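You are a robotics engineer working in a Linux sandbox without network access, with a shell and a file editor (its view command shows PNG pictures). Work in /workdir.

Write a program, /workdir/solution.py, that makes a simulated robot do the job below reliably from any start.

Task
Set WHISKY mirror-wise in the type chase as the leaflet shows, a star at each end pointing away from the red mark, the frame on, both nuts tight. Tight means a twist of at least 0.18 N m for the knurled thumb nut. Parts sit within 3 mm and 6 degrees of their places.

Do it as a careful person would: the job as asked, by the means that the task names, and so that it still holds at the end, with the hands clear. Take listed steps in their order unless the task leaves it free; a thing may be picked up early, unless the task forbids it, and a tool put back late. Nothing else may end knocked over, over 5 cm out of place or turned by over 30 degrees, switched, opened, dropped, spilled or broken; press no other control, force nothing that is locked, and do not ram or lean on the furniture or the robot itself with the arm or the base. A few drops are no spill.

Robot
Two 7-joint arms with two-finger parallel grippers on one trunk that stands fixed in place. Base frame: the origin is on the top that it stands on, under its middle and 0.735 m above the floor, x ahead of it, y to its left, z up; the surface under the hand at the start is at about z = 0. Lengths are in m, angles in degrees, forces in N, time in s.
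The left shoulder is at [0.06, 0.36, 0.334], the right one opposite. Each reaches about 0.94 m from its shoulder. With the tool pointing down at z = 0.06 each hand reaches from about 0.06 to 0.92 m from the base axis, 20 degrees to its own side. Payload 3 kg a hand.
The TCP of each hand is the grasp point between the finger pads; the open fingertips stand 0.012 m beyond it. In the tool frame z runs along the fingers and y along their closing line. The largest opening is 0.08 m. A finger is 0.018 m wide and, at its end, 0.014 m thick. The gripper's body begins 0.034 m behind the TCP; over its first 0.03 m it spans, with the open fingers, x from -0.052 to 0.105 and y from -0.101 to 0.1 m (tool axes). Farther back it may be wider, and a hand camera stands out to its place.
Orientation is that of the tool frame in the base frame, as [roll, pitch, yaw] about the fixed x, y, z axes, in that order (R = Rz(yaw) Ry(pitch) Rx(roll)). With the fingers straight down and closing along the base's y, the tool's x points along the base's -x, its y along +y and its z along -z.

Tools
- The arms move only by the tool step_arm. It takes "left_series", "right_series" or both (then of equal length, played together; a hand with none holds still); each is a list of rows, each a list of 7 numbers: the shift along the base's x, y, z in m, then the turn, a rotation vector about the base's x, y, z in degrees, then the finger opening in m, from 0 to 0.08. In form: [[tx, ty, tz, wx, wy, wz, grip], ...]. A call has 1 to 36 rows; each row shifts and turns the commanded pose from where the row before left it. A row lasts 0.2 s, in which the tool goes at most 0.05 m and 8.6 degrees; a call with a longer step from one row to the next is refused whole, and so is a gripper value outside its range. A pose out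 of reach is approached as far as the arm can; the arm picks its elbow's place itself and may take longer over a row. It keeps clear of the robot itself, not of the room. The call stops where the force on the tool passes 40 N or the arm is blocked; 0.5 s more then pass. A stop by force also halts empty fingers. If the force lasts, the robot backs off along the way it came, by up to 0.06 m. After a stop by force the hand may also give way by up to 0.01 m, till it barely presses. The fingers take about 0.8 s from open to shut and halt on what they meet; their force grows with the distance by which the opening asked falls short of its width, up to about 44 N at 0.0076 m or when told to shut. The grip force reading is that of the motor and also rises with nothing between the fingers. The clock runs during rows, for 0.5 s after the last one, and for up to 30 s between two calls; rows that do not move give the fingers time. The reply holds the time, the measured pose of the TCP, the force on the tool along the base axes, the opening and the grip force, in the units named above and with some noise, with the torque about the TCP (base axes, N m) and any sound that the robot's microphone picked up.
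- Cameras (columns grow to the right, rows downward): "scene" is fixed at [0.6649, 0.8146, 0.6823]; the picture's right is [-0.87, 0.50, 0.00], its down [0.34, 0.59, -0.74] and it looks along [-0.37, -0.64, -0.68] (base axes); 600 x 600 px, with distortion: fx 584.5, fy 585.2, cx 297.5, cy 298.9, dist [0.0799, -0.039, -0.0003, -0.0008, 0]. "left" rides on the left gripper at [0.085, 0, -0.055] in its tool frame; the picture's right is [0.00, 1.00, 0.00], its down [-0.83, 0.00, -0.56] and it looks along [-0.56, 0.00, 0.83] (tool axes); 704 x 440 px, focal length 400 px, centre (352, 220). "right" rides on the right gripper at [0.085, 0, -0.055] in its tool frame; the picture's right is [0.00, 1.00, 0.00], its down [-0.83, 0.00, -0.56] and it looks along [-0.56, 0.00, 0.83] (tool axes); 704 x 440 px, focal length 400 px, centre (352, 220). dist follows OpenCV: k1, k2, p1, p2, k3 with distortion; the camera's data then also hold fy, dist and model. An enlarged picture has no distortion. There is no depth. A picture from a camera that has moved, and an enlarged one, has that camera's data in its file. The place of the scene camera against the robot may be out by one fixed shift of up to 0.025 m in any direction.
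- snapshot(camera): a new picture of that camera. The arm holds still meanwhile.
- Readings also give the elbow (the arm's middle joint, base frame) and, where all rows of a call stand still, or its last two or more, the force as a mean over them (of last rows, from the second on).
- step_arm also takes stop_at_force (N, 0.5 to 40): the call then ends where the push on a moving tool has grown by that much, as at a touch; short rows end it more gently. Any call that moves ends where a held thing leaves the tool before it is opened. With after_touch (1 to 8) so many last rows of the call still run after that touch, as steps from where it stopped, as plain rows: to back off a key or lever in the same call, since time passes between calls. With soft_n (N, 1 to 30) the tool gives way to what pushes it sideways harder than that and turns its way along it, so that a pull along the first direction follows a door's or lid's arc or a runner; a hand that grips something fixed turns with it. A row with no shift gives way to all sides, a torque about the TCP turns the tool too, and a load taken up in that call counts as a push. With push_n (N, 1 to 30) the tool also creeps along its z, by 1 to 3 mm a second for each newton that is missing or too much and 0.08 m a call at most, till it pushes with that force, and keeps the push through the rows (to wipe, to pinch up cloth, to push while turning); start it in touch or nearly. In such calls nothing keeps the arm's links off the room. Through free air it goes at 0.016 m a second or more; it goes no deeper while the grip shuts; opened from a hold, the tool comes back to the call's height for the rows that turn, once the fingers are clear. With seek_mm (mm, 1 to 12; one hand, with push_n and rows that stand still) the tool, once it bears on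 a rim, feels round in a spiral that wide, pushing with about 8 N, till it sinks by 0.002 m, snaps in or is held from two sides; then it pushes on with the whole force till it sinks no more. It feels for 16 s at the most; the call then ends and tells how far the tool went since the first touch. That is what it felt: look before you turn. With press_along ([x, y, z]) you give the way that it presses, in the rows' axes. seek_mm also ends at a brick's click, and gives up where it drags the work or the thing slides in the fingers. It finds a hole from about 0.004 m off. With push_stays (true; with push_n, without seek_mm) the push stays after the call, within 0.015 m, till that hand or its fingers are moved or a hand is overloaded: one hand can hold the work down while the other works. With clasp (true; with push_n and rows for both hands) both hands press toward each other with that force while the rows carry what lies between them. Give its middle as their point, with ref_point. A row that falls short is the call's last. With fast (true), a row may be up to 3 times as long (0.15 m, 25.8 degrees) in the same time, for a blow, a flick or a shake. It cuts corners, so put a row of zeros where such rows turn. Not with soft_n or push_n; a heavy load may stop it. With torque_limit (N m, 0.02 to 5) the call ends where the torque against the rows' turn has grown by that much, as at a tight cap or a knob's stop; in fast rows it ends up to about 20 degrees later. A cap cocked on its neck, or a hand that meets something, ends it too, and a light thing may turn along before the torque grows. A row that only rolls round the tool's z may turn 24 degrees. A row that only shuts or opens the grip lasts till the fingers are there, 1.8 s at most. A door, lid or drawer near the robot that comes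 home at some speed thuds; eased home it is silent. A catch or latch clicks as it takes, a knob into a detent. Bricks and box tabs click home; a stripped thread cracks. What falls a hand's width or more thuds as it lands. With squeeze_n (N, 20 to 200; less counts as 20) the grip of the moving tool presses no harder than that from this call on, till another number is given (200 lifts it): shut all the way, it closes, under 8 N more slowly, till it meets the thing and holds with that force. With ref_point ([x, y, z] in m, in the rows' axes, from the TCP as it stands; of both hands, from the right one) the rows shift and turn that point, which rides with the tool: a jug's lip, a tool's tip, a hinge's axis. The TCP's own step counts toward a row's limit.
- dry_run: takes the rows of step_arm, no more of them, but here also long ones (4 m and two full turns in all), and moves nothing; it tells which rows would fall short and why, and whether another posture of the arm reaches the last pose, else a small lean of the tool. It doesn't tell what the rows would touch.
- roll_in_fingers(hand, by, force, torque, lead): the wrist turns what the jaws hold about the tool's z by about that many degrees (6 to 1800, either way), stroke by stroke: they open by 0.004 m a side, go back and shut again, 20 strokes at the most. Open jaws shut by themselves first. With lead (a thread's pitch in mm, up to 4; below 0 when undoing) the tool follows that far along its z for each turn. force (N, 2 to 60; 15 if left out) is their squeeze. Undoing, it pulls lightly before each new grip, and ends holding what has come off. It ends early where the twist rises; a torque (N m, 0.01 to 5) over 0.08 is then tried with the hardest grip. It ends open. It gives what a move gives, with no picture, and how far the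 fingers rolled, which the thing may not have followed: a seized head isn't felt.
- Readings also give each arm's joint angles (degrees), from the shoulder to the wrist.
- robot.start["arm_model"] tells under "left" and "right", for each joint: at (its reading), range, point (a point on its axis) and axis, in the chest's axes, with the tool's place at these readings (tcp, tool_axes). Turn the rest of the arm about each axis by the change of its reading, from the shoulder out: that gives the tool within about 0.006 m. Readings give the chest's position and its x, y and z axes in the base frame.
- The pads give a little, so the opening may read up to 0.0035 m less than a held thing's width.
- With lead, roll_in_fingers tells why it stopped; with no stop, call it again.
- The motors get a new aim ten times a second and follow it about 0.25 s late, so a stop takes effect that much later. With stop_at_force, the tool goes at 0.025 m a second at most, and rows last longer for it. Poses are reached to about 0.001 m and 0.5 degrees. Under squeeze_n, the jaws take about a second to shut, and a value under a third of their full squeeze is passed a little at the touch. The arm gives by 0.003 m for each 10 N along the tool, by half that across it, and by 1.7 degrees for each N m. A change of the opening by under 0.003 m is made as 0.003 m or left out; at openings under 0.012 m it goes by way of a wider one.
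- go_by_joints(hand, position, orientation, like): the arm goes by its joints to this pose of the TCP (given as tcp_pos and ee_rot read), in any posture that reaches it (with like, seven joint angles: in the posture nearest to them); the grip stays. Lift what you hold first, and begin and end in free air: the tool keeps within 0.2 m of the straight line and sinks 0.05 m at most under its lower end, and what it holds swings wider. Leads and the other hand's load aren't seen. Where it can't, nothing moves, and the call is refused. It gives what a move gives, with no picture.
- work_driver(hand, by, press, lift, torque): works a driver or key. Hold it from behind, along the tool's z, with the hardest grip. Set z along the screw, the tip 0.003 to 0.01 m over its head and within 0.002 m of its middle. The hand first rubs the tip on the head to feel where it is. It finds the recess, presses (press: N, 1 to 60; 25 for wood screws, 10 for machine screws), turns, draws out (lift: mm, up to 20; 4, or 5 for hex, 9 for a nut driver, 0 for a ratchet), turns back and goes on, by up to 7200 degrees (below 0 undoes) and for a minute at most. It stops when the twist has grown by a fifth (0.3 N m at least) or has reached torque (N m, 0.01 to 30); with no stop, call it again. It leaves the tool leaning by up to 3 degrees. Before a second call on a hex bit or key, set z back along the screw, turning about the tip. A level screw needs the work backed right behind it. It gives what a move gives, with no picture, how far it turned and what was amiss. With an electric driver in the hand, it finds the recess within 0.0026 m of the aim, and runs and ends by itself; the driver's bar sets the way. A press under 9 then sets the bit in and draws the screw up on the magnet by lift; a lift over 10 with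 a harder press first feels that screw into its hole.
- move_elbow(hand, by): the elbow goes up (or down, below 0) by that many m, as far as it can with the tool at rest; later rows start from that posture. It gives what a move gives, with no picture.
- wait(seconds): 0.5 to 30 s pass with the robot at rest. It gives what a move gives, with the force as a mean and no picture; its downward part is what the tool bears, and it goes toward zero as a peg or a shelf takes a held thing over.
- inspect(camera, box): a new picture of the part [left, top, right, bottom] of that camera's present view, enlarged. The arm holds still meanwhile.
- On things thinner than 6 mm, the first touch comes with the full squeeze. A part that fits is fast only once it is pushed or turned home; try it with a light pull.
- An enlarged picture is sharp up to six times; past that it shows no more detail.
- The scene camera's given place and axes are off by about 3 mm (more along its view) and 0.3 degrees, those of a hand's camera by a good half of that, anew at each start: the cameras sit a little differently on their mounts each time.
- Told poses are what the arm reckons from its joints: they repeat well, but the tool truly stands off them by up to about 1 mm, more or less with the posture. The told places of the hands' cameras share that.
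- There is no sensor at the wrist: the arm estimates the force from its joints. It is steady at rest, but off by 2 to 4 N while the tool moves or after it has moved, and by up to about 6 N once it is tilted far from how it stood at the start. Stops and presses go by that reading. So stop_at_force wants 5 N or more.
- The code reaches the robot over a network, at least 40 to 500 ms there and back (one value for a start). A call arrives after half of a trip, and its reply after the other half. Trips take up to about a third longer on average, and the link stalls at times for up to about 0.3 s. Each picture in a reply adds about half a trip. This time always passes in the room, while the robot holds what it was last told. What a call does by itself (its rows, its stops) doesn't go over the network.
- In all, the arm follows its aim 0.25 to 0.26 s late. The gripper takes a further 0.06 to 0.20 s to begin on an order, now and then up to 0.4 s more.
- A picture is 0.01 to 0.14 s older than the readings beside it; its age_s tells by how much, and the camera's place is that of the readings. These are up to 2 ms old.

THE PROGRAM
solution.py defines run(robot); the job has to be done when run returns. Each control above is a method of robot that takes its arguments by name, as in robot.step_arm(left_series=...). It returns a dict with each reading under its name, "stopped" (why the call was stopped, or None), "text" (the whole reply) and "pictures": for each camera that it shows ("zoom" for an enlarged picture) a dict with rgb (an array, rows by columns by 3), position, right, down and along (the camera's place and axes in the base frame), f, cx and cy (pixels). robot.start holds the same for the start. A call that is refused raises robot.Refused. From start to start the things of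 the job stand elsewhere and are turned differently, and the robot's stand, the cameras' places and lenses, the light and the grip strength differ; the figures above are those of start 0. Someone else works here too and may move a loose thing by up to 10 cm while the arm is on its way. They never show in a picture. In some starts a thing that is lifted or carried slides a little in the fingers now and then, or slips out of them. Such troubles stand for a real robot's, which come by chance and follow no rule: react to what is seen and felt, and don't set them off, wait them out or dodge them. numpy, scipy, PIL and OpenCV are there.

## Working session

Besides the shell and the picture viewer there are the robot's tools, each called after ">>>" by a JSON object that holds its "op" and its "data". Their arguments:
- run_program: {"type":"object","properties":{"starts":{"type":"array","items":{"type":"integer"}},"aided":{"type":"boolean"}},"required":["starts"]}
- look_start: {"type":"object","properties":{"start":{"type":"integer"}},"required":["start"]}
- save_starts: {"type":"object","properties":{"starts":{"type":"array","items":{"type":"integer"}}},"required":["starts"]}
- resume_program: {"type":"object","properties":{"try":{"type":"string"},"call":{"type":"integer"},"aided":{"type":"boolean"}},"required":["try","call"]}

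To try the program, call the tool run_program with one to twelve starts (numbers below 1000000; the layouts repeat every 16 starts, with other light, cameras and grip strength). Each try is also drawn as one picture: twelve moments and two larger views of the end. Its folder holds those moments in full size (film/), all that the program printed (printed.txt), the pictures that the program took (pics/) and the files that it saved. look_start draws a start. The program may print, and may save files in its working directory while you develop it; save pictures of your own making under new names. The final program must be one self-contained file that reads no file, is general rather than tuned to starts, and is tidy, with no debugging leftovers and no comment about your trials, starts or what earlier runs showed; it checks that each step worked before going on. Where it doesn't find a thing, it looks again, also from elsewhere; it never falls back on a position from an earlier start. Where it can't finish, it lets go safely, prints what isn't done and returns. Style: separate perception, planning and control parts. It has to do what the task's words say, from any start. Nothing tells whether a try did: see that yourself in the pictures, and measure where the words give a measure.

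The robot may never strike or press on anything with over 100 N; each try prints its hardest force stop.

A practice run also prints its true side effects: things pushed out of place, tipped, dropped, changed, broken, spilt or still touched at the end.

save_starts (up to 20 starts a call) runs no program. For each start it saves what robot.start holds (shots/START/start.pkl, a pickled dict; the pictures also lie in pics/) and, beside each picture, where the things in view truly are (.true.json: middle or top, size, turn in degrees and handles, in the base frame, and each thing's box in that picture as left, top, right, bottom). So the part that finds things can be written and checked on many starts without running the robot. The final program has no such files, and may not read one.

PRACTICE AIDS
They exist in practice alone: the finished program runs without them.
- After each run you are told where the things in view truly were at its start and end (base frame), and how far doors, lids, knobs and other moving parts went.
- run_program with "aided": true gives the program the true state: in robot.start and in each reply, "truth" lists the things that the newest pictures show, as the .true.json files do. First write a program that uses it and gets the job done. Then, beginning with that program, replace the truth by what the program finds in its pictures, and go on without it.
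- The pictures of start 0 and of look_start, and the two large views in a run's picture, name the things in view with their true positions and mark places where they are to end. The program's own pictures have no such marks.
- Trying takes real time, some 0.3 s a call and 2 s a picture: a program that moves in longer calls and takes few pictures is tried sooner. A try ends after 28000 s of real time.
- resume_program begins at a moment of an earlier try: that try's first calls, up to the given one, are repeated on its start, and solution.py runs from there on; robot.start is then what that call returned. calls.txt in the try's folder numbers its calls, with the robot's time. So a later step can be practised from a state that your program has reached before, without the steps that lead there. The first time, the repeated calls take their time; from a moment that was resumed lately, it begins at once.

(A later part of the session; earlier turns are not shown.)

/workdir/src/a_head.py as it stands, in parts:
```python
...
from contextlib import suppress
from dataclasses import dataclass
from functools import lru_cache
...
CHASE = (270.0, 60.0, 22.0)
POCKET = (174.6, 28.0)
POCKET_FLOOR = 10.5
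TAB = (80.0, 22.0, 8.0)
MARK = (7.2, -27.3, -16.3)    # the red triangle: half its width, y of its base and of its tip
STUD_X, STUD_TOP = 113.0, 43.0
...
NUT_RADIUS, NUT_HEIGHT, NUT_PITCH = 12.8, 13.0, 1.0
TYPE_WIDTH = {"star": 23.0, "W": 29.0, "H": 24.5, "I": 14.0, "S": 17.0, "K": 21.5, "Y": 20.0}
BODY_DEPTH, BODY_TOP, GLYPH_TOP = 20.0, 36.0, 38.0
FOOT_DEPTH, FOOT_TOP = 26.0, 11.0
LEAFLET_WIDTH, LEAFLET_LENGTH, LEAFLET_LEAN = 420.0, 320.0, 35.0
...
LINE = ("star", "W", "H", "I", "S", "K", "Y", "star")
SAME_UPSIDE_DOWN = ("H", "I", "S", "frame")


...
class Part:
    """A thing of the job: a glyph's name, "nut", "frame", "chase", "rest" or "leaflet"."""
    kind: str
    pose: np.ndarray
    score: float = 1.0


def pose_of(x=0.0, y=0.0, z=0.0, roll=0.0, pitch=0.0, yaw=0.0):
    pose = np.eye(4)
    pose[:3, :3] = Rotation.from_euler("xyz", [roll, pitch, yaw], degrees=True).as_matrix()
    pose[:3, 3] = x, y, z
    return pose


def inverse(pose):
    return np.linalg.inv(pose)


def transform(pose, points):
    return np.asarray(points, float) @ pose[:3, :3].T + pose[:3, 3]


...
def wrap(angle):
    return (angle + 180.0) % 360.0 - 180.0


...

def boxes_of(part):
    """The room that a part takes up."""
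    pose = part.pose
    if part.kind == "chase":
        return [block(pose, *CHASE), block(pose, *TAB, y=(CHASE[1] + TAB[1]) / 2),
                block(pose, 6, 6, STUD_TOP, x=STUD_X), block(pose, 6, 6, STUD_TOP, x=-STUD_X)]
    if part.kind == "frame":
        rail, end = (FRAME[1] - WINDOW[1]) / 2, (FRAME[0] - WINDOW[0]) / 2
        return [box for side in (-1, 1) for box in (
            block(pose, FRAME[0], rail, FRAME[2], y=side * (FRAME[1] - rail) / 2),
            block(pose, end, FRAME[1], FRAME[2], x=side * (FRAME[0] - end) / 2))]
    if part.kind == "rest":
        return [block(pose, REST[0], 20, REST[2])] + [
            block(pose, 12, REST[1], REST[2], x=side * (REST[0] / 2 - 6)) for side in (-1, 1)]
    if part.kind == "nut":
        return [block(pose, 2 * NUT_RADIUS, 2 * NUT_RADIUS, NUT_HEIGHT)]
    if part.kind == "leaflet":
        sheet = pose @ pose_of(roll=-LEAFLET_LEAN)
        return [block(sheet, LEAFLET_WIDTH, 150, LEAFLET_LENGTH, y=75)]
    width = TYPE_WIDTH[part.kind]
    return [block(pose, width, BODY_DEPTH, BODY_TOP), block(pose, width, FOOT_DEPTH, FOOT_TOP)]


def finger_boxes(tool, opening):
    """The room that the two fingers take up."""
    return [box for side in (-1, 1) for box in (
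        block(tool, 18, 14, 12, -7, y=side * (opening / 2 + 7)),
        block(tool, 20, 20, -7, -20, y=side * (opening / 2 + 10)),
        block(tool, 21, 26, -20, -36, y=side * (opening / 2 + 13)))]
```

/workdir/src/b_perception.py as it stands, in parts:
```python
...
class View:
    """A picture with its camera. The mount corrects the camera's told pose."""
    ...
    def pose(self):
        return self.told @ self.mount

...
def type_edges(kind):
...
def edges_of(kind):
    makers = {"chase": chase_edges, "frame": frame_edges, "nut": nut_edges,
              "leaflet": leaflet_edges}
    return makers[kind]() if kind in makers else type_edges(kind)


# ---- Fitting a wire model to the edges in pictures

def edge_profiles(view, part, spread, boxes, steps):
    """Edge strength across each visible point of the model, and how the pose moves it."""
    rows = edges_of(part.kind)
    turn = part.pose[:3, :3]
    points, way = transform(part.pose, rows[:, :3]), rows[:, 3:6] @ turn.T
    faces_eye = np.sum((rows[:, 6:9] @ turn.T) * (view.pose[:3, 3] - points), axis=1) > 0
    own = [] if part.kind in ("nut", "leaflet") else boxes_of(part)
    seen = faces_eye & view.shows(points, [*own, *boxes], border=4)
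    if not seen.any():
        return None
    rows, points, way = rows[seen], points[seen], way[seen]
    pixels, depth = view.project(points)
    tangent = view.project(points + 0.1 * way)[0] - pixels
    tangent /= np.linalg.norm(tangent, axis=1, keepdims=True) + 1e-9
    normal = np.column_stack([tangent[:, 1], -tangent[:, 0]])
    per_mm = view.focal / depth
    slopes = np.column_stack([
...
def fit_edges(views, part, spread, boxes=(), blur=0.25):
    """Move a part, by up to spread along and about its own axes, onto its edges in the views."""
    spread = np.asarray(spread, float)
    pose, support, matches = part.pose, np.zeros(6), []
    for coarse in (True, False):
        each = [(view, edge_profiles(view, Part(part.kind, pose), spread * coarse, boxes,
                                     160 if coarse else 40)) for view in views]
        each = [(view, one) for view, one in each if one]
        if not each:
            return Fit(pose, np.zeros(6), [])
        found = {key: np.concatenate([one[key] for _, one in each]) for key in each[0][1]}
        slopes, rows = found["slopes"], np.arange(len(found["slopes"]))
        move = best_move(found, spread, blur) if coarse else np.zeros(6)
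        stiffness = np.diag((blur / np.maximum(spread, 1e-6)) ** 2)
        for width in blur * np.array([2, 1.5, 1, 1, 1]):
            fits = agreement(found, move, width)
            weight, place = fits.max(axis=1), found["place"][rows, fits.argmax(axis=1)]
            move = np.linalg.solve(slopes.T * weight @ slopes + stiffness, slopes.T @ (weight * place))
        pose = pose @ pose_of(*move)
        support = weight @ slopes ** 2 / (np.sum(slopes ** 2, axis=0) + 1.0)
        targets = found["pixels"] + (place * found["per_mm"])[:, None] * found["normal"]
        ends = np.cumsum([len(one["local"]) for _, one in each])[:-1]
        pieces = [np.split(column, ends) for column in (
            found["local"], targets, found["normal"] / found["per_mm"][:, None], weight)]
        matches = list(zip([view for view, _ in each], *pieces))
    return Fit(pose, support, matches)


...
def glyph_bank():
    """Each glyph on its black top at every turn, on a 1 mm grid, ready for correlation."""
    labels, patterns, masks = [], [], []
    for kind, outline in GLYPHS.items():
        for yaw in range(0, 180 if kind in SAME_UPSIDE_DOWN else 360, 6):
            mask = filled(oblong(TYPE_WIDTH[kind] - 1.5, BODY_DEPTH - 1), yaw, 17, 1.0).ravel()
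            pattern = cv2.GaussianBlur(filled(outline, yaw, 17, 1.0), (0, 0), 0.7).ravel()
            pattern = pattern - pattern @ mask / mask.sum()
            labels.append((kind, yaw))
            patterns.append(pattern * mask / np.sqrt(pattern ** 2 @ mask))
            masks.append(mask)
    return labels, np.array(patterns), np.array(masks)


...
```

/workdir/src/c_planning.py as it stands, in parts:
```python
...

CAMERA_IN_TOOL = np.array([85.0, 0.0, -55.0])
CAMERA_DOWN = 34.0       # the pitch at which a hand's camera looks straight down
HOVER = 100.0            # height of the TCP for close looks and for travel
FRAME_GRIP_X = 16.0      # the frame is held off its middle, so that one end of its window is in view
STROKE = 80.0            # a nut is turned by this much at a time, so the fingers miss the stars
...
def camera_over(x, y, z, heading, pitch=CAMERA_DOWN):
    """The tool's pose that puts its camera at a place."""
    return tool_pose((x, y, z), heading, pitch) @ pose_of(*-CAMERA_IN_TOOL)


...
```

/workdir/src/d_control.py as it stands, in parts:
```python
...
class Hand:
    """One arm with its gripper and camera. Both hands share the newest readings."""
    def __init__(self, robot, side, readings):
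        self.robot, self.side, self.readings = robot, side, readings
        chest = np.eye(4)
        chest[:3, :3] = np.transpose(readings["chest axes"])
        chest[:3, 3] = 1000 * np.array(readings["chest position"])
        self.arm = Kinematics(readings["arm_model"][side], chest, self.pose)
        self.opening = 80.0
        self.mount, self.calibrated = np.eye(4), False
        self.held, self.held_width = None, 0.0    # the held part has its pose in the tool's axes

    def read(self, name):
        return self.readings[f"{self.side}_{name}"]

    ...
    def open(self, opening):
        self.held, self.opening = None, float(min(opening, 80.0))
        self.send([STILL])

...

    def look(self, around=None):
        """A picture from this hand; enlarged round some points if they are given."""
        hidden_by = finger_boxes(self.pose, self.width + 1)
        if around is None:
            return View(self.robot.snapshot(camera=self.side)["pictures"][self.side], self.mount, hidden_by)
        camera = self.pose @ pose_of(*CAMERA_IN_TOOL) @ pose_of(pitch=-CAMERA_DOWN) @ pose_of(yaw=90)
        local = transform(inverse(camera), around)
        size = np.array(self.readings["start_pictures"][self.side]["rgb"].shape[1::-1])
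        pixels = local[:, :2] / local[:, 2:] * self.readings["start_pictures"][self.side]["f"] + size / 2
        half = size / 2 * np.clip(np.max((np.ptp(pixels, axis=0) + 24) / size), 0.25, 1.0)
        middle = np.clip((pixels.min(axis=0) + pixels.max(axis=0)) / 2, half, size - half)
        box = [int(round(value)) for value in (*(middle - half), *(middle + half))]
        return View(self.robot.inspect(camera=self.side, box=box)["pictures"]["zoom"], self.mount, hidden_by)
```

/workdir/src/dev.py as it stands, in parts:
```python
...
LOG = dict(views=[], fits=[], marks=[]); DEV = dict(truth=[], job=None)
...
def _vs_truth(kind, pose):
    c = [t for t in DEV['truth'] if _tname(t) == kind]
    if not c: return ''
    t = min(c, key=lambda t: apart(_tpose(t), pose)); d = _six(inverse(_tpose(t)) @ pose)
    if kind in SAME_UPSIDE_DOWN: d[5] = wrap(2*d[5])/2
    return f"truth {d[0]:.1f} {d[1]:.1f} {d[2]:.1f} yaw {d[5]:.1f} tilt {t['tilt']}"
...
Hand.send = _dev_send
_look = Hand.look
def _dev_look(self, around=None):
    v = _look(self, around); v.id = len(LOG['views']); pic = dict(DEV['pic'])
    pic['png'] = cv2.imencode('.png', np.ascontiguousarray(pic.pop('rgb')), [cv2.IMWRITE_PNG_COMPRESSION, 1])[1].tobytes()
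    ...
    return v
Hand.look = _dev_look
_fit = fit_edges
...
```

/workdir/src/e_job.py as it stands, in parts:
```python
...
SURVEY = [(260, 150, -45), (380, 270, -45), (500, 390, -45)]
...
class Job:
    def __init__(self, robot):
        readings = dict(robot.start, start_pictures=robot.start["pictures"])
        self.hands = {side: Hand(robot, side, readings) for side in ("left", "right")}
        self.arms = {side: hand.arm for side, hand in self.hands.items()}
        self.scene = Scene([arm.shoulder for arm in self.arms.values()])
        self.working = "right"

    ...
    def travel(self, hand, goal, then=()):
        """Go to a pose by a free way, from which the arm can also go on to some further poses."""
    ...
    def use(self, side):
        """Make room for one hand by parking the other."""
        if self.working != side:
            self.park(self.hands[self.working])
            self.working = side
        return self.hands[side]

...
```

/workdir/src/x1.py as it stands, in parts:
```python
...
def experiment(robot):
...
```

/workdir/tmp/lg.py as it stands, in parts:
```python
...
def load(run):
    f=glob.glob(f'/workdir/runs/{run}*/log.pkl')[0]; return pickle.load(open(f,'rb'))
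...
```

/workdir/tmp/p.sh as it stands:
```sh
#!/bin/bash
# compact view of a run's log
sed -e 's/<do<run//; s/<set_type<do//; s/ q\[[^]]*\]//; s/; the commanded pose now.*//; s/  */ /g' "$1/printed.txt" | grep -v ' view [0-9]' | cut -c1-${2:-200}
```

View /workdir/start0/pics/000_scene.png

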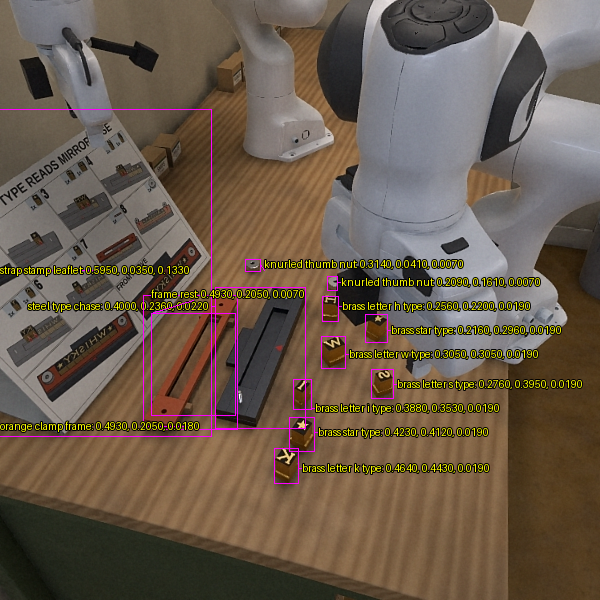

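```bash
cd /workdir && cat tmp/geo.py tmp/t1.py tmp/t2b.py src/x1.py; ls runs/014_start0 | head; tmp/p.sh runs/014_start0 190 | head -70
```

```text
from lg import *
from scipy.optimize import least_squares
def getp(n):
    a,*i=n.split('.'); v=getattr(sol,a)
    return v if not i else v[i[0]] if isinstance(v,dict) else v[int(i[0])]
def setp(n,x):
    a,*i=n.split('.'); v=getattr(sol,a)
    if not i: setattr(sol,a,x)
    elif isinstance(v,dict): v[i[0]]=x
    else: v=list(v); v[int(i[0])]=x; setattr(sol,a,tuple(v))
    sol.edges_of.cache_clear()
def solve(items,names,prior,rounds=3,verbose=True):
    """items: (L, fit index, spread, group); prior: per-view sigma (6)"""
    for it in range(rounds):
        A=[];B=[];W=[]; n=len(names); nv=len(items); P=[]
        base={k:sol.edges_of(k).copy() for k in {L['fits'][k]['kind'] for L,k,*_ in items}}
        D={k:[] for k in base}
        for nm in names:
            x=getp(nm); setp(nm,x+1e-3)
            for k in base:
                e=sol.edges_of(k)
                if len(e)!=len(base[k]):
                    setp(nm,x-1e-3); e=2*base[k]-sol.edges_of(k); setp(nm,x+1e-3)
                D[k].append((e[:,:3]-base[k][:,:3])/1e-3)
            setp(nm,x)
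        for j,(L,k,spread,z0) in enumerate(items):
            f=L['fits'][k]; v=view(L,f['views'][0],L.get('mounts',{}).get(L['views'][f['views'][0]]['side']))
            r=fit_edges([v],Part(f['kind'],f['out']),spread,[Box(*b) for b in f['boxes']],blur=0.3 if it==0 else 0.2)
            _,local,t,nrm,w=r.matches[0]; kind=f['kind']
            idx=np.argmin(np.linalg.norm(local[:,None]-base[kind][None,:,:3],axis=2),1)
            res=lambda pose,loc: np.sum((v.project(transform(pose,loc))[0]-t)*nrm,1)
            r0=res(r.pose,local); J=np.zeros((len(r0),n+6*nv))
            for i in range(n): J[:,i]=(res(r.pose,local+0.01*D[kind][i][idx])-r0)/0.01
            for i in range(6): J[:,n+6*j+i]=(res(r.pose@pose_of(*0.01*np.eye(6)[i]),local)-r0)/0.01
            A.append(J*np.sqrt(w)[:,None]/0.4); B.append(-r0*np.sqrt(w)/0.4)
            now=six(inverse(pose_of(*r.pose[:2,3],z0 if z0 is not None else r.pose[2,3],yaw=yaw_of(r.pose)))@r.pose)
            Pj=np.zeros((6,n+6*nv)); sig=np.array(prior,float); 
            if z0 is None: sig[2]=5; sig[4]=1
            Pj[:,n+6*j:n+6*j+6]=np.diag(1/sig); A.append(Pj); B.append(-now/sig); P.append(now)
        A.append(np.eye(n,n+6*nv)/3); B.append(np.zeros(n))
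        A=np.vstack(A);B=np.concatenate(B); x=np.linalg.lstsq(A,B,rcond=None)[0]
        sd=np.sqrt(np.diag(np.linalg.inv(A.T@A)))[:n]
        for nm,d in zip(names,x): setp(nm,getp(nm)+d)
        print({nm:f'{getp(nm):.2f}±{s:.2f}' for nm,s in zip(names,sd)},'rms',np.sqrt(np.mean((A@x-B)**2))*0.4)
    Z=np.array(P)+x[n:].reshape(-1,6); print('z resid',Z[:,2].round(2))
if __name__=='__main__':
    L=load('014'); L['mounts']={v['side']:v['mount'] for v in L['views']}
    it=[(L,k,(2,2,1,.3,.3,.5),0) for k,f in enumerate(L['fits']) if f['kind']=='chase']
    solve(it,['MARK.0','MARK.1','MARK.2','TAB.0','TAB.1','TAB.2','POCKET.0','POCKET.1','CHASE.0','CHASE.1','STUD_X','STUD_TOP'],(9,9,.4,.15,.15,9))
    it=[(L,k,(1.5,1.5,1,.3,.5,1),0 if 'take' in f['who'] else None) for k,f in enumerate(L['fits']) if f['kind'] in GLYPHS and not f['who'].startswith('set_type')]
    solve(it,['BODY_TOP','GLYPH_TOP','BODY_DEPTH','FOOT_DEPTH','TYPE_WIDTH.star','TYPE_WIDTH.W','TYPE_WIDTH.H','TYPE_WIDTH.I'],(9,9,.3,.3,.3,9))
import sys,pickle,time; sys.path.insert(0,'/workdir/tmp')
from sol import *
def tool_of(d): return pose_of(*(1000*np.array(d['tcp'])),*d['rot'])
def vw(d): return View(d['pic'],np.eye(4),finger_boxes(tool_of(d),1000*d.get('width',0.08)))
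def tname(t):
    n=t['name']
    if 'star' in n and 'type' in n: return 'star'
    if 'letter' in n: return n.split()[2].upper()
    for k in('rest','chase','frame','nut','leaflet'):
        if k in n: return k
def tpose(t):
    k=tname(t); p=pose_of(t['centre'][0]*1e3,t['centre'][1]*1e3,t['foot_top_z'][0]*1e3,yaw=t['yaw'])
    if k=='chase': p=p@pose_of(y=-11)
    if k=='leaflet': p=p@pose_of(y=-96.5)
    return p
def cmp(p,truth):
    c=[t for t in truth if tname(t)==p.kind]
    if not c: return f'{p.kind} none'
    t=min(c,key=lambda t:apart(tpose(t),p.pose)); d=inverse(tpose(t))@p.pose
    a=yaw_of(d)
    if p.kind in SAME_UPSIDE_DOWN: a=wrap(2*a)/2
    if p.kind=='nut': a=0
    return f'{p.kind}[{p.score:.2f}]({d[0,3]:.1f},{d[1,3]:.1f},{a:.1f})'
if __name__=='__main__':
  for r in('008_start1','008_start6'):
    D={d['name']:d for d in pickle.load(open(f'/workdir/runs/{r}/saved.pkl','rb'))}
    V=[vw(D[n]) for n in('s0','s1','s2')]; T=D['s0']['truth']
    for v in V:
        t=time.time(); P=find_types(v); t1=time.time(); N=find_nuts(v); print(round(t1-t,2),round(time.time()-t1,2),' '.join(cmp(p,T) for p in P+N))
    for f in(find_chase,find_frame,find_leaflet):
        t=time.time(); p=f(V); print(round(time.time()-t,2),p and cmp(p,T))
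from t2 import *
for s in range(16):
    st,arms,sc=setup(s); t=time.time(); out=[]
    sc.loose=distinct(sc.loose); sc.standing+=[p.pose[:2,3] for p in sc.loose+[sc.leaflet]]
    jobs=[(k,slot_of(i)) for i,k in enumerate(LINE)]+[('frame',pose_of(z=22)),('nut',pose_of(113,0,36)),('nut',pose_of(-113,0,36))]
    for k,place in jobs:
        p=min([p for p in sc.loose if p.kind==k],key=lambda p:p.pose[1,3])
        G=plan_grasps(arms,sc,p,place); sc.loose.remove(p)
        if not G: out.append(f'{p.kind}:NONE'); continue
        g=G[0]; o=f'{p.kind}:{g.side[0]}{pitch_of(g.tool):.0f}'.replace('-0','0')
        if g.place is None:
            pl=plan_set_down(arms,sc,g.side,Part(p.kind,inverse(g.tool)@p.pose),place)
            o+=f'/{g.width:.0f}'+(f'->({pl[0,3]:.0f},{pl[1,3]:.0f})' if pl is not None else '->NONE')
        out.append(o); sc.fitted.append(Part(k,place))
    print(s,round(time.time()-t,1),' '.join(out))
import re
def experiment(robot):
    job=Job(robot); L,R=job.hands['left'],job.hands['right']
    job.park(R)
    for bearing in (40,70,110):
        PARKING['left']=(bearing,400,430); job.park(L)
        job.travel(R,tool_pose((300,150,150),60))
        for ang in (-80,-50,-20,15):
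            out=[]
            for z in (32,100):
                for rel,pitch in ((0,0),(0,-15),(0,-30),(180,0),(180,15),(180,30),(90,0),(45,0)):
                    heading=ang+180+rel
                    P=[tool_pose(transform(pose_of(60,360,z,yaw=ang),(d,0,0)),heading,pitch) for d in range(230,90,-5)]
                    if min(R.arm.room(P[0]),R.arm.room(P[15]))<3: out.append('-'); continue
                    arc=swing_between(R.arm,R.pose,P[0],R.read('joint angles')[6])[2::2]
                    P=arc+P[1:]
                    steps=[difference(a,b) for a,b in zip([R.pose,*P],P)]
                    rep=robot.dry_run(right_series=R.rows(steps))
                    v=rep.get('right hand would fall short')
                    m=v and re.search(r'\(row (\d+): ([^;)]*)',v)
                    out.append(f"{230-5*(int(m[1])-6)}{m[2][-5:]}" if v else 'ok')
                out.append('|')
            print('RES',bearing,ang,*out)
calls.txt
film
film.png
log.pkl
pics
printed.txt
solution.py
#2 3s r follow<travel<park n13 [ 358.6 -220.4 480. ] h24.9 p0.1 F[0.8, -1.1, -0.8] Tz-0.04 w80.1 
#4 7s l follow<travel<survey n16 [287.5 122.2 357.4] h-44.9 p34.0 F[0.8, -0.9, 0.0] Tz0.0 w80.1 
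#7 10s l follow<travel<survey n8 [408.4 241.9 356.9] h-44.9 p33.8 F[0.5, -1.1, 1.3] Tz-0.02 w80.1 
#10 12s l follow<travel<survey n8 [528.4 361.9 356.1] h-45.0 p34.4 F[0.3, -1.9, 1.7] Tz0.08 w80.1 
#13 15s l follow<travel<survey n8 [439.8 209.8 395.1] h-44.8 p-0.3 F[-0.3, -0.5, 0.6] Tz-0.05 w80.1 
 seen chase 0.88 [ 391.6 243.62 0. -0. -0. -135.05] truth 0.6 -0.3 0.0 yaw -0.1 tilt 0
 seen leaflet 0.99 [ 534.79 110.17 -0. -0. 0. -141.42] truth 1.2 0.2 -0.0 yaw 0.6 tilt 0
 seen star 0.93 [ 422.74 412.45 0. 0. 0. -150. ] truth -0.0 -0.5 0.0 yaw -1.0 tilt 0
 seen star 0.92 [215.03 295.83 0. 0. 0. -72. ] truth -0.1 -1.0 0.0 yaw -1.0 tilt 0
 seen S 0.91 [274.74 395.45 0. 0. 0. 84. ] truth -0.3 -1.3 0.0 yaw 1.0 tilt 0
 seen I 0.90 [387.74 353.45 0. 0. 0. 114. ] truth -0.5 -0.0 0.0 yaw -2.0 tilt 0
 seen K 0.90 [463.86 442.72 0. 0. 0. 120. ] truth -0.2 0.3 0.0 yaw -1.0 tilt 0
 seen Y 0.89 [115.74 184.45 0. 0. 0. 132. ] 
 seen W 0.88 [303.86 303.72 0. 0. 0. 180. ] truth 1.1 1.3 0.0 yaw 0.0 tilt 0
 seen H 0.88 [255.03 219.83 0. 0. 0. 144. ] truth 0.7 0.7 0.0 yaw 2.0 tilt 0
 seen I 0.81 [278.86 234.72 0. 0. 0. 54. ] truth 58.5 -149.9 0.0 yaw -62.0 tilt 0
 seen nut 0.59 [482.62 454.45 0. 0. 0. -0. ] truth 336.5 -218.5 0.0 yaw -80.0 tilt 0
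 seen nut 0.58 [208.02 157.98 0. -0. 0. -0. ] truth -3.1 0.4 0.0 yaw -80.0 tilt 0
 seen nut 0.55 [245.89 210.46 -0. -0. 0. -0. ] truth 55.1 -27.7 -0.0 yaw -80.0 tilt 0
 seen nut 0.51 [318.61 320.73 0. -0. -0. -0. ] truth 176.3 -80.2 0.0 yaw -80.0 tilt 0
 seen nut 0.48 [314.36 39.85 0. -0. -0. -0. ] truth 0.2 1.2 0.0 yaw 155.0 tilt 0
 seen nut 0.46 [294.97 320.52 0. -0. 0. 0. ] truth 172.0 -57.0 0.0 yaw -80.0 tilt 0
 seen nut 0.45 [281.32 306.2 -0. -0. 0. -0. ] truth 155.6 -46.0 -0.0 yaw -80.0 tilt 0
 seen nut 0.43 [197.53 279.21 -0. 0. 0. -0. ] truth 114.4 31.8 -0.0 yaw -80.0 tilt 0
 seen frame 0.64 [492.64 205.37 14. -0. 0. 45.58] truth -0.0 -0.5 0.0 yaw 0.6 tilt 0
#16 29s l follow<travel<calibrate n13 [391.7 243.1 99.6] h-115.3 p-0.1 F[-0.3, -0.2, 0.9] Tz0.03 w80.1 
 fit0 chase calibrate<take<fetch move [-1.64 0.25 -0.21 -0.01 -0.38 -0.13] support [0.72 0.78 0.81 0.74 0.89 0.79] truth -1.1 -0.1 -0.2 yaw -0.2 tilt 0
#19 32s l follow<travel<calibrate n13 [392. 244.1 100.2] h-45.0 p0.2 F[-0.3, 0.0, 1.7] Tz-0.01 w80.1 
 fit1 chase calibrate<take<fetch move [-1.45 -1.07 0.04 -0.58 -0.19 -0.04] support [0.67 0.63 0.66 0.65 0.78 0.71] truth -0.9 -1.4 0.0 yaw -0.1 tilt 0
#22 36s l follow<travel<calibrate n13 [391.6 244.1 100.1] h24.6 p-0.0 F[-0.8, -0.3, -1.5] Tz0.0 w80.1 
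 fit2 chase calibrate<take<fetch move [-0.21 -1.18 -0.39 0.13 0.08 -0.1 ] support [0.7 0.76 0.76 0.74 0.87 0.81] truth 0.3 -1.5 -0.4 yaw -0.2 tilt 0
 mount [-1.23 0.63 0.16 0.05 0.14 0.12] scatter 0.159
#25 38s l follow<travel<take n8 [423.2 413. 100.3] h30.3 p-0.2 F[0.1, -1.1, 0.2] Tz0.12 w37.8 
 fit3 star take<fetch<set_type move [ 0.09 0.49 -0. -0. 0. 0.63] support [0.81 0.86 0.8 0.88 0.78 0.49] truth 0.1 -0.0 -0.0 yaw -0.4 tilt 0
#27 40s l follow<take<fetch n4 [422.5 411.5 69.5] h30.8 p0.4 F[-0.4, -1.4, 1.0] Tz-0.04 w37.8 
#28 43s l feel_to<take<fetch n10 [422.7 412.1 32.4] h30.8 p-0.1 F[0.4, -1.2, 1.7] Tz0.02 w37.8 
#29 44s l shut<take<fetch n2 [422.7 412.1 32.4] h30.3 p-0.1 F[-0.1, 0.0, 1.2] Tz0.03 w19.8 
 fit4 star measure_load<take<fetch move [ 0.05 -0.11 0.78 0. 0.26 0.44] support [0.8 0.79 0.81 0.78 0.75 0.45] truth 0.1 -0.5 0.8 yaw 0.7 tilt 0
#31 47s l lift<take<fetch n7 [422.5 412.2 99.8] h30.3 p-0.0 F[1.0, -0.7, -1.5] Tz-0.02 w19.8 load@chase [-140.34 -97.45 67.4 -0.1 0. -14.55] 
#33 49s l follow<travel<set_type n10 [340.4 193.5 100.2] h44.8 p-0.1 F[0.2, 0.0, -0.9] Tz-0.02 w19.8 load@chase [72.06 -0.21 67.8 0.1 0.1 -0.05] 
 fit5 chase measure_chase move [-0.44 0.41 -0.45 -0. 0. -0.06] support [0.82 0.78 0.61 0.71 0.75 0.82] truth -0.4 -0.2 -0.4 yaw -0.2 tilt 0
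 fit6 star measure_load move [ 0.04 -0. 0.46 0. 0.39 0.33] support [0.84 0.8 0.84 0.77 0.76 0.47] truth -0.7 -0.0 1.3 yaw 0.1 tilt 0
#36 53s l feel_to n11 [340.3 191.8 56.8] h44.8 p-0.1 F[0.0, 0.0, -0.1] Tz0.0 w19.8 load@chase [73.77 0.6 24.4 0.1 0.1 0.01] 
#37 54s l settle n5 [340.3 191.8 56.8] h44.8 p-0.1 F[0.1, 0.0, -0.1] Tz0.0 w19.8 load@chase [73.77 0.6 24.4 0.1 0.1 0.01] 
#38 56s l settle n5 [339.5 192.3 56.3] h44.8 p-0.0 F[0.6, -1.5, -1.4] Tz0.03 w19.8 load@chase [74.04 -0.61 23.9 -0.4 -0. 0.01] 
#39 57s l settle n5 [340.4 191.8 57. ] h44.8 p-0.1 F[0.3, -0.1, -0.9] Tz0.04 w19.8 load@chase [73.7 0.67 24.6 0.1 0.1 0.01] 
#40 59s l settle n5 [338.9 191.4 56.6] h44.8 p-0.1 F[-0.4, -0.3, -1.1] Tz0.02 w19.8 load@chase [75.05 -0.11 24.2 0.1 0.1 0.01] 
 fit7 chase measure_chase move [-0.35 0.11 -0.39 -0. 0. 0.03] support [0.91 0.83 0.76 0.6 0.92 0.89] truth -0.8 -0.1 -0.4 yaw -0.2 tilt 0
 fit8 star measure_load move [-0.41 0.14 0.68 0. 0.31 0.36] support [0.83 0.77 0.83 0.75 0.76 0.45] truth -0.7 -0.2 0.9 yaw 0.2 tilt 0
#42 62s l feel_to n11 [339.9 191.4 44. ] h44.8 p-0.0 F[0.3, -0.2, -0.9] Tz0.02 w19.8 load@chase [74.74 0.16 11.6 -0.4 -0. -0.02] 
#43 64s l settle n5 [339. 191.1 43.1] h44.9 p0.3 F[-0.8, -0.3, -0.4] Tz0.02 w19.8 load@chase [75.76 0.08 10.7 0.2 -0.3 0.08] 
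#44 65s l settle n5 [339. 191.1 43.1] h44.9 p0.3 F[-0.4, -0.6, -0.1] Tz0.01 w19.8 load@chase [75.76 0.08 10.7 0.2 -0.3 0.08] 
#45 67s l settle n5 [338.3 191. 42.8] h44.8 p-0.3 F[2.7, 1.7, 3.2] Tz-0.06 w19.8 load@chase [75.99 -0.4 10.4 0.1 0.3 -0.02] 
#46 68s l open n1 [338.4 191.1 42.7] h44.9 p-0.1 F[-0.7, 0.0, 0.6] Tz-0.01 w33.6 
#47 70s l lift n6 [337.5 190.9 98.7] h44.9 p-0.1 F[-0.9, 0.1, 0.6] Tz-0.07 w33.6 
 fit9 chase measure_chase move [ 0.29 -0.01 -0.09 -0. 0. -0.04] support [0.78 0.83 0.46 0.77 0.6 0.82] truth -0.5 -0.1 -0.1 yaw -0.2 tilt 0
 fit10 star set_type move [-0.55 -0.19 0. -0. 0. 0.08] support [0.38 0.59 0.49 0.59 0.4 0.31] truth -0.2 -0.3 -0.6 yaw -0.1 tilt 0
#50 75s l follow<travel<park n22 [329.8 682.4 449.9] h49.9 p0.2 F[0.1, -0.7, 0.9] Tz0.06 w33.6 
#52 80s r follow<travel<calibrate n21 [392.4 243.6 99.7] h64.7 p-0.1 F[0.2, 0.2, 0.5] Tz0.0 w80.1 
 fit11 chase calibrate<take<fetch move [-1.62 -0.59 -1.85 -0.38 0.18 -0.52] support [0.72 0.63 0.76 0.58 0.83 0.71] truth -2.1 -0.7 -1.9 yaw -0.7 tilt 0
#55 84s r follow<travel<calibrate n13 [392.9 244.7 99.8] h134.9 p0.1 F[1.5, 0.8, 0.3] Tz-0.15 w80.1 
 fit12 chase calibrate<take<fetch move [-0.91 -0.77 -1.04 0.56 0.04 -0.52] support [0.77 0.66 0.69 0.65 0.78 0.7 ] truth -1.4 -0.9 -1.0 yaw -0.7 tilt 0
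#58 87s r follow<travel<calibrate n13 [392.7 244.6 100.2] h-155.5 p-0.1 F[-0.8, -1.4, 0.9] Tz0.07 w80.1 
 fit13 chase calibrate<take<fetch move [ 0.52 -1.15 -1.58 -0.36 -0.11 -0.46] support [0.8 0.69 0.83 0.64 0.9 0.78] truth 0.0 -1.3 -1.6 yaw -0.7 tilt 0
 mount [ 0.25 0.08 -1.42 0. 0.03 0.01] scatter 0.142
#61 90s r follow<travel<take n6 [303.5 303.9 100.1] h-179.8 p0.2 F[1.7, -0.4, 0.8] Tz0.03 w38.4 
 fit14 W take<fetch<set_type move [ 0.1 -0.44 0. -0. -0. -0.29] support [0.66 0.82 0.7 0.83 0.68 0.53] truth 0.2 -1.2 0.0 yaw -0.3 tilt 0
#63 91s r follow<take<fetch n4 [305. 306. 69.6] h179.7 p-0.2 F[1.6, -0.5, 1.2] Tz-0.03 w38.4 
#64 94s r feel_to<take<fetch n10 [305.2 306.1 32.3] h179.7 p0.2 F[0.1, 1.3, -0.8] Tz0.18 w38.4 
#65 95s r settle<take<fetch n5 [305.1 306.1 32.4] h179.7 p0.2 F[0.2, 1.3, -0.8] Tz0.17 w38.4 
```

```bash
cd /workdir/tmp && python3 -c "
from lg import *
L=load('014')
for i in range(4,14):
    p=L['views'][i]['pic']; print(i,L['views'][i]['who'],{k:(np.round(v,3) if k!='png' else len(v)) for k,v in p.items()})
"; cat t2.py; cat sheet.py
```

```text
4 calibrate<take<fetch {'position': array([0.43, 0.32, 0.15]), 'right': array([ 0.9 , -0.43, -0.01]), 'down': array([-0.35, -0.75,  0.56]), 'along': array([-0.25, -0.51, -0.82]), 'f': np.float64(399.7), 'cx': np.float64(352.0), 'cy': np.float64(220.0), 'age_s': np.float64(0.082), 'png': 480935}
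5 calibrate<take<fetch {'position': array([0.33, 0.3 , 0.15]), 'right': array([0.71, 0.71, 0.  ]), 'down': array([ 0.58, -0.59,  0.56]), 'along': array([ 0.4 , -0.4 , -0.83]), 'f': np.float64(399.7), 'cx': np.float64(352.0), 'cy': np.float64(220.0), 'age_s': np.float64(0.088), 'png': 452744}
6 calibrate<take<fetch {'position': array([0.31, 0.21, 0.15]), 'right': array([-0.42,  0.91,  0.01]), 'down': array([0.75, 0.34, 0.56]), 'along': array([ 0.51,  0.24, -0.83]), 'f': np.float64(399.7), 'cx': np.float64(352.0), 'cy': np.float64(220.0), 'age_s': np.float64(0.09), 'png': 464120}
7 take<fetch<set_type {'position': array([0.35, 0.37, 0.15]), 'right': array([-0.5 ,  0.86, -0.01]), 'down': array([0.71, 0.42, 0.56]), 'along': array([ 0.49,  0.28, -0.83]), 'f': np.float64(1085.5), 'cx': np.float64(350.6), 'cy': np.float64(255.3), 'age_s': np.float64(0.096), 'png': 445163}
8 take<fetch<set_type {'position': array([0.35, 0.37, 0.09]), 'right': array([-0.5 ,  0.86,  0.  ]), 'down': array([0.71, 0.42, 0.56]), 'along': array([ 0.48,  0.28, -0.83]), 'f': np.float64(771.3), 'cx': np.float64(352.0), 'cy': np.float64(15.4), 'age_s': np.float64(0.084), 'png': 448282}
9 set_type<do<run {'position': array([0.28, 0.13, 0.15]), 'right': array([-0.7 ,  0.71, -0.  ]), 'down': array([0.59, 0.58, 0.56]), 'along': array([ 0.4 ,  0.4 , -0.83]), 'f': np.float64(399.7), 'cx': np.float64(352.0), 'cy': np.float64(220.0), 'age_s': np.float64(0.079), 'png': 466971}
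10 set_type<do<run {'position': array([0.28, 0.13, 0.15]), 'right': array([-0.7 ,  0.71, -0.  ]), 'down': array([0.59, 0.58, 0.56]), 'along': array([ 0.4 ,  0.4 , -0.83]), 'f': np.float64(771.3), 'cx': np.float64(352.0), 'cy': np.float64(15.4), 'age_s': np.float64(0.069), 'png': 462577}
11 set_type<do<run {'position': array([0.28, 0.13, 0.11]), 'right': array([-0.7 ,  0.71, -0.  ]), 'down': array([0.59, 0.58, 0.56]), 'along': array([ 0.4 ,  0.4 , -0.83]), 'f': np.float64(399.7), 'cx': np.float64(352.0), 'cy': np.float64(220.0), 'age_s': np.float64(0.082), 'png': 458986}
12 set_type<do<run {'position': array([0.28, 0.13, 0.15]), 'right': array([-0.7 ,  0.71, -0.  ]), 'down': array([0.59, 0.58, 0.56]), 'along': array([ 0.4 ,  0.4 , -0.83]), 'f': np.float64(399.7), 'cx': np.float64(352.0), 'cy': np.float64(220.0), 'age_s': np.float64(0.078), 'png': 472657}
13 calibrate<take<fetch {'position': array([0.36, 0.17, 0.15]), 'right': array([-0.9 ,  0.43,  0.01]), 'down': array([0.36, 0.75, 0.56]), 'along': array([ 0.23,  0.51, -0.83]), 'f': np.float64(399.7), 'cx': np.float64(352.0), 'cy': np.float64(220.0), 'age_s': np.float64(0.085), 'png': 380602}
import sys,pickle,time,json; sys.path.insert(0,'/workdir/tmp')
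from t1 import *
def setup(s):
    st=pickle.load(open(f'/workdir/shots/{s}/start.pkl','rb'))
    chest=pose_of(*(1000*np.array(st['chest position'])))
    arms={h:Kinematics(st['arm_model'][h],chest,pose_of(*(1000*np.array(st[h+'_tcp_pos'])),*st[h+'_ee_rot'])) for h in('left','right')}
    T={}
    for ss in (s%16,s%16+16):
      for c in('scene','left','right'):
        for t in json.load(open(f'/workdir/shots/{ss}/pics/000_{c}.true.json'))['things']:
            if tname(t): T[(tname(t),tuple(t['centre']))]=t
    sc=Scene([a.shoulder for a in arms.values()])
    for t in T.values():
        p=Part(tname(t),tpose(t))
        if p.kind in('chase','leaflet','rest'): setattr(sc,p.kind,p)
        else: sc.loose.append(p)
    return st,arms,sc
if __name__=='__main__':
  p=tool_pose((1,2,3),40,20); print(heading_of(p),pitch_of(p), camera_over(0,0,450,-45)[:3,3], camera_over(0,0,450,-45)[:3,:3]@[-.56,0,.83])
  for s in range(16):
    st,arms,sc=setup(s); t=time.time(); out=[]
    for p in list(sc.loose):
        G=plan_grasps(arms,sc,p)
        if not G: out.append(f'{p.kind}:NONE'); continue
        g=G[0]
        if g.direct: out.append(p.kind); continue
        sc.loose.remove(p); pl=plan_handover(arms,sc,g.side,Part(p.kind,inverse(g.tool)@p.pose)); sc.loose.append(p)
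        out.append(f'{p.kind}:{g.side[0]}{pitch_of(g.tool):.0f}/{g.width:.0f}'+(f'->({pl[0,3]:.0f},{pl[1,3]:.0f})' if pl is not None else '->NONE'))
    print(s,len(sc.loose),round(time.time()-t,1),' '.join(out))
import pickle,cv2,numpy as np,sys
def sheet(ims,cols,scale=1.0,names=None):
    out=[]
    for i,im in enumerate(ims):
        im=cv2.resize(im,None,fx=scale,fy=scale,interpolation=cv2.INTER_AREA) if scale!=1 else im.copy()
        if names: cv2.putText(im,str(names[i]),(4,16),0,0.5,(0,255,255),1)
        out.append(im)
    h=max(o.shape[0] for o in out); w=max(o.shape[1] for o in out)
    out=[cv2.copyMakeBorder(o,0,h-o.shape[0],0,w-o.shape[1],0) for o in out]
    while len(out)%cols: out.append(np.zeros_like(out[0]))
    return np.vstack([np.hstack(out[i:i+cols]) for i in range(0,len(out),cols)])
if __name__=='__main__':
    s={d['name']:d for d in pickle.load(open(sys.argv[1],'rb'))}
    names=sys.argv[4:]
    cv2.imwrite('tmp/o.png',sheet([np.ascontiguousarray(s[n]['pic']['rgb'][::-1,::-1,::-1]) for n in names],int(sys.argv[2]),float(sys.argv[3]),names))
```

```bash
cd /workdir && cp -r src src_v1 && python3 - <<'EOF'
import re
def sub(f,a,b,n=1):
    s=open(f).read(); assert s.count(a)>=1,(f,a); open(f,'w').write(s.replace(a,b) if n==0 else s.replace(a,b,n))
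A='src/a_head.py'
sub(A,'POCKET = (174.6, 28.0)','POCKET = (174.6, 27.8)')
sub(A,'TAB = (80.0, 22.0, 8.0)','TAB = (79.8, 22.0, 8.5)')
sub(A,'MARK = (7.2, -27.3, -16.3)','MARK = (7.3, -27.3, -16.7)')
sub(A,'{"star": 23.0, "W": 29.0, "H": 24.5, "I": 14.0, "S": 17.0, "K": 21.5, "Y": 20.0}','{"star": 23.1, "W": 29.3, "H": 24.7, "I": 14.1, "S": 17.1, "K": 21.6, "Y": 20.1}')
sub(A,'FOOT_DEPTH, FOOT_TOP = 26.0, 11.0','FOOT_DEPTH, FOOT_TOP = 25.8, 9.0')
sub(A,'''SAME_UPSIDE_DOWN = ("H", "I", "S", "frame")
''','''
# The turn after which a part looks and fits the same again, where that is less than a full one.
PERIOD = {"H": 180, "I": 180, "S": 180, "frame": 180, "nut": 30}
''')
sub(A,'''    """A thing of the job: a glyph's name, "nut", "frame", "chase", "rest" or "leaflet"."""
    kind: str
    pose: np.ndarray
    score: float = 1.0
''','''    """A thing of the job: a glyph's name, "nut", "frame", "chase", "rest" or "leaflet".

    Members are parts that go with it; their poses are in its axes.
    """
    kind: str
    pose: np.ndarray
    score: float = 1.0
    members: tuple = ()
''')
B='src/b_perception.py'
sub(B,'180 if kind in SAME_UPSIDE_DOWN else 360','PERIOD.get(kind, 360)')
sub(B,'''    rows = edges_of(part.kind)
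    turn =''','''    rows = model_of(part)
    turn =''')
sub(B,'''    own = [] if part.kind in ("nut", "leaflet") else boxes_of(part)
''','''    own = [] if part.kind in ("nut", "leaflet") else boxes_of(part)
    own += [box for member in members_of(part) for box in boxes_of(member)]
''')
sub(B,'''edge_profiles(view, Part(part.kind, pose), spread''','''edge_profiles(view, replace(part, pose=pose), spread''')
sub(B,'''    return makers[kind]() if kind in makers else type_edges(kind)
''','''    return makers[kind]() if kind in makers else type_edges(kind)


def model_of(part):
    """The wire model of a part with its members."""
    rows = [edges_of(part.kind)]
    for member in part.members:
        own, turn = edges_of(member.kind), member.pose[:3, :3].T
        rows.append(np.hstack([transform(member.pose, own[:, :3]), own[:, 3:6] @ turn,
                               own[:, 6:9] @ turn, own[:, 9:]]))
    return np.vstack(rows)
''')
sub(A,'from dataclasses import dataclass','from dataclasses import dataclass, replace')
sub(A,'''def boxes_of(part):''','''def members_of(part):
    """A part's members in the base frame."""
    return [Part(member.kind, part.pose @ member.pose) for member in part.members]


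def twins_of(part):
    """All the poses that describe a part equally well."""
    return [part.pose @ pose_of(yaw=yaw) for yaw in range(0, 360, PERIOD.get(part.kind, 360))]


def boxes_of(part):''')
D='src/d_control.py'
s=open(D).read()
i=s.index('    def look(self, around=None):')
s=s[:i]+'''    def view_of(self, picture):
        return View(picture, self.mount, finger_boxes(self.pose, self.width + 1))

    def enlarged(self, low, high):
        box = [int(round(value)) for value in (*low, *high)]
        return self.robot.inspect(camera=self.side, box=box)["pictures"]["zoom"]

    def look(self):
        return self.view_of(self.robot.snapshot(camera=self.side)["pictures"][self.side])

    def look_at(self, points):
        """A picture that is enlarged round some points."""
        local = transform(inverse(self.pose @ CAMERA), points)
        pixels = local[:, :2] / local[:, 2:] * self.focal + self.size / 2
        half = self.size / 2 * np.clip(np.max((np.ptp(pixels, axis=0) + 24) / self.size), 0.25, 1.0)
        middle = np.clip((pixels.min(axis=0) + pixels.max(axis=0)) / 2, half, self.size - half)
        return self.view_of(self.enlarged(middle - half, middle + half))

    def look_sharply(self):
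        """The whole view at twice the size, joined from its four quarters."""
        half = self.size // 2
        tiles = [[self.enlarged(half * (column, row), half * (column + 1, row + 1))
                  for column in (0, 1)] for row in (0, 1)]
        rgb = np.vstack([np.hstack([tile["rgb"] for tile in row]) for row in tiles])
        return self.view_of(dict(tiles[0][0], rgb=rgb))
'''
s=s.replace('''        self.opening = 80.0
        self.mount''','''        picture = readings["pictures"][side]
        self.size, self.focal = np.array(picture["rgb"].shape[1::-1]), picture["f"]
        self.opening = 80.0
        self.mount''')
open(D,'w').write(s)
C='src/c_planning.py'
sub(C,'''CAMERA_IN_TOOL = np.array([85.0, 0.0, -55.0])
CAMERA_DOWN = 34.0       # the pitch at which a hand's camera looks straight down
''','''CAMERA_DOWN = 34.0       # the pitch at which a hand's camera looks straight down
CAMERA = pose_of(85, 0, -55, pitch=-CAMERA_DOWN) @ pose_of(yaw=90)    # in the tool's axes
''')
sub(C,'pose_of(*-CAMERA_IN_TOOL)','pose_of(*-CAMERA[:3, 3])')
sub('src/e_job.py','dict(robot.start, start_pictures=robot.start["pictures"])','dict(robot.start)')
V='src/dev.py'
s=open(V).read()
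s=s.replace("if kind in SAME_UPSIDE_DOWN: d[5] = wrap(2*d[5])/2","n = 360/PERIOD.get(kind, 360); d[5] = wrap(n*d[5])/n")
s=s.replace('''_look = Hand.look
def _dev_look(self, around=None):
    v = _look(self, around); v.id = len(LOG['views']); pic = dict(DEV['pic'])''','''_look = Hand.view_of
def _dev_look(self, picture):
    v = _look(self, picture); v.id = len(LOG['views']); pic = dict(picture)''').replace('Hand.look = _dev_look','Hand.view_of = _dev_look')
open(V,'w').write(s)
open('src/x1.py','w').write('''def experiment(robot):
    job=Job(robot); hand=job.use('left')
    for x,y,h in SURVEY:
        job.travel(hand,camera_over(x,y,450,h)); hand.look_sharply()
    job.travel(hand,camera_over(380,270,450,-45,0)); hand.look()
''')
EOF
python3 build.py dev x1
```

```text
built 1431 lines
```

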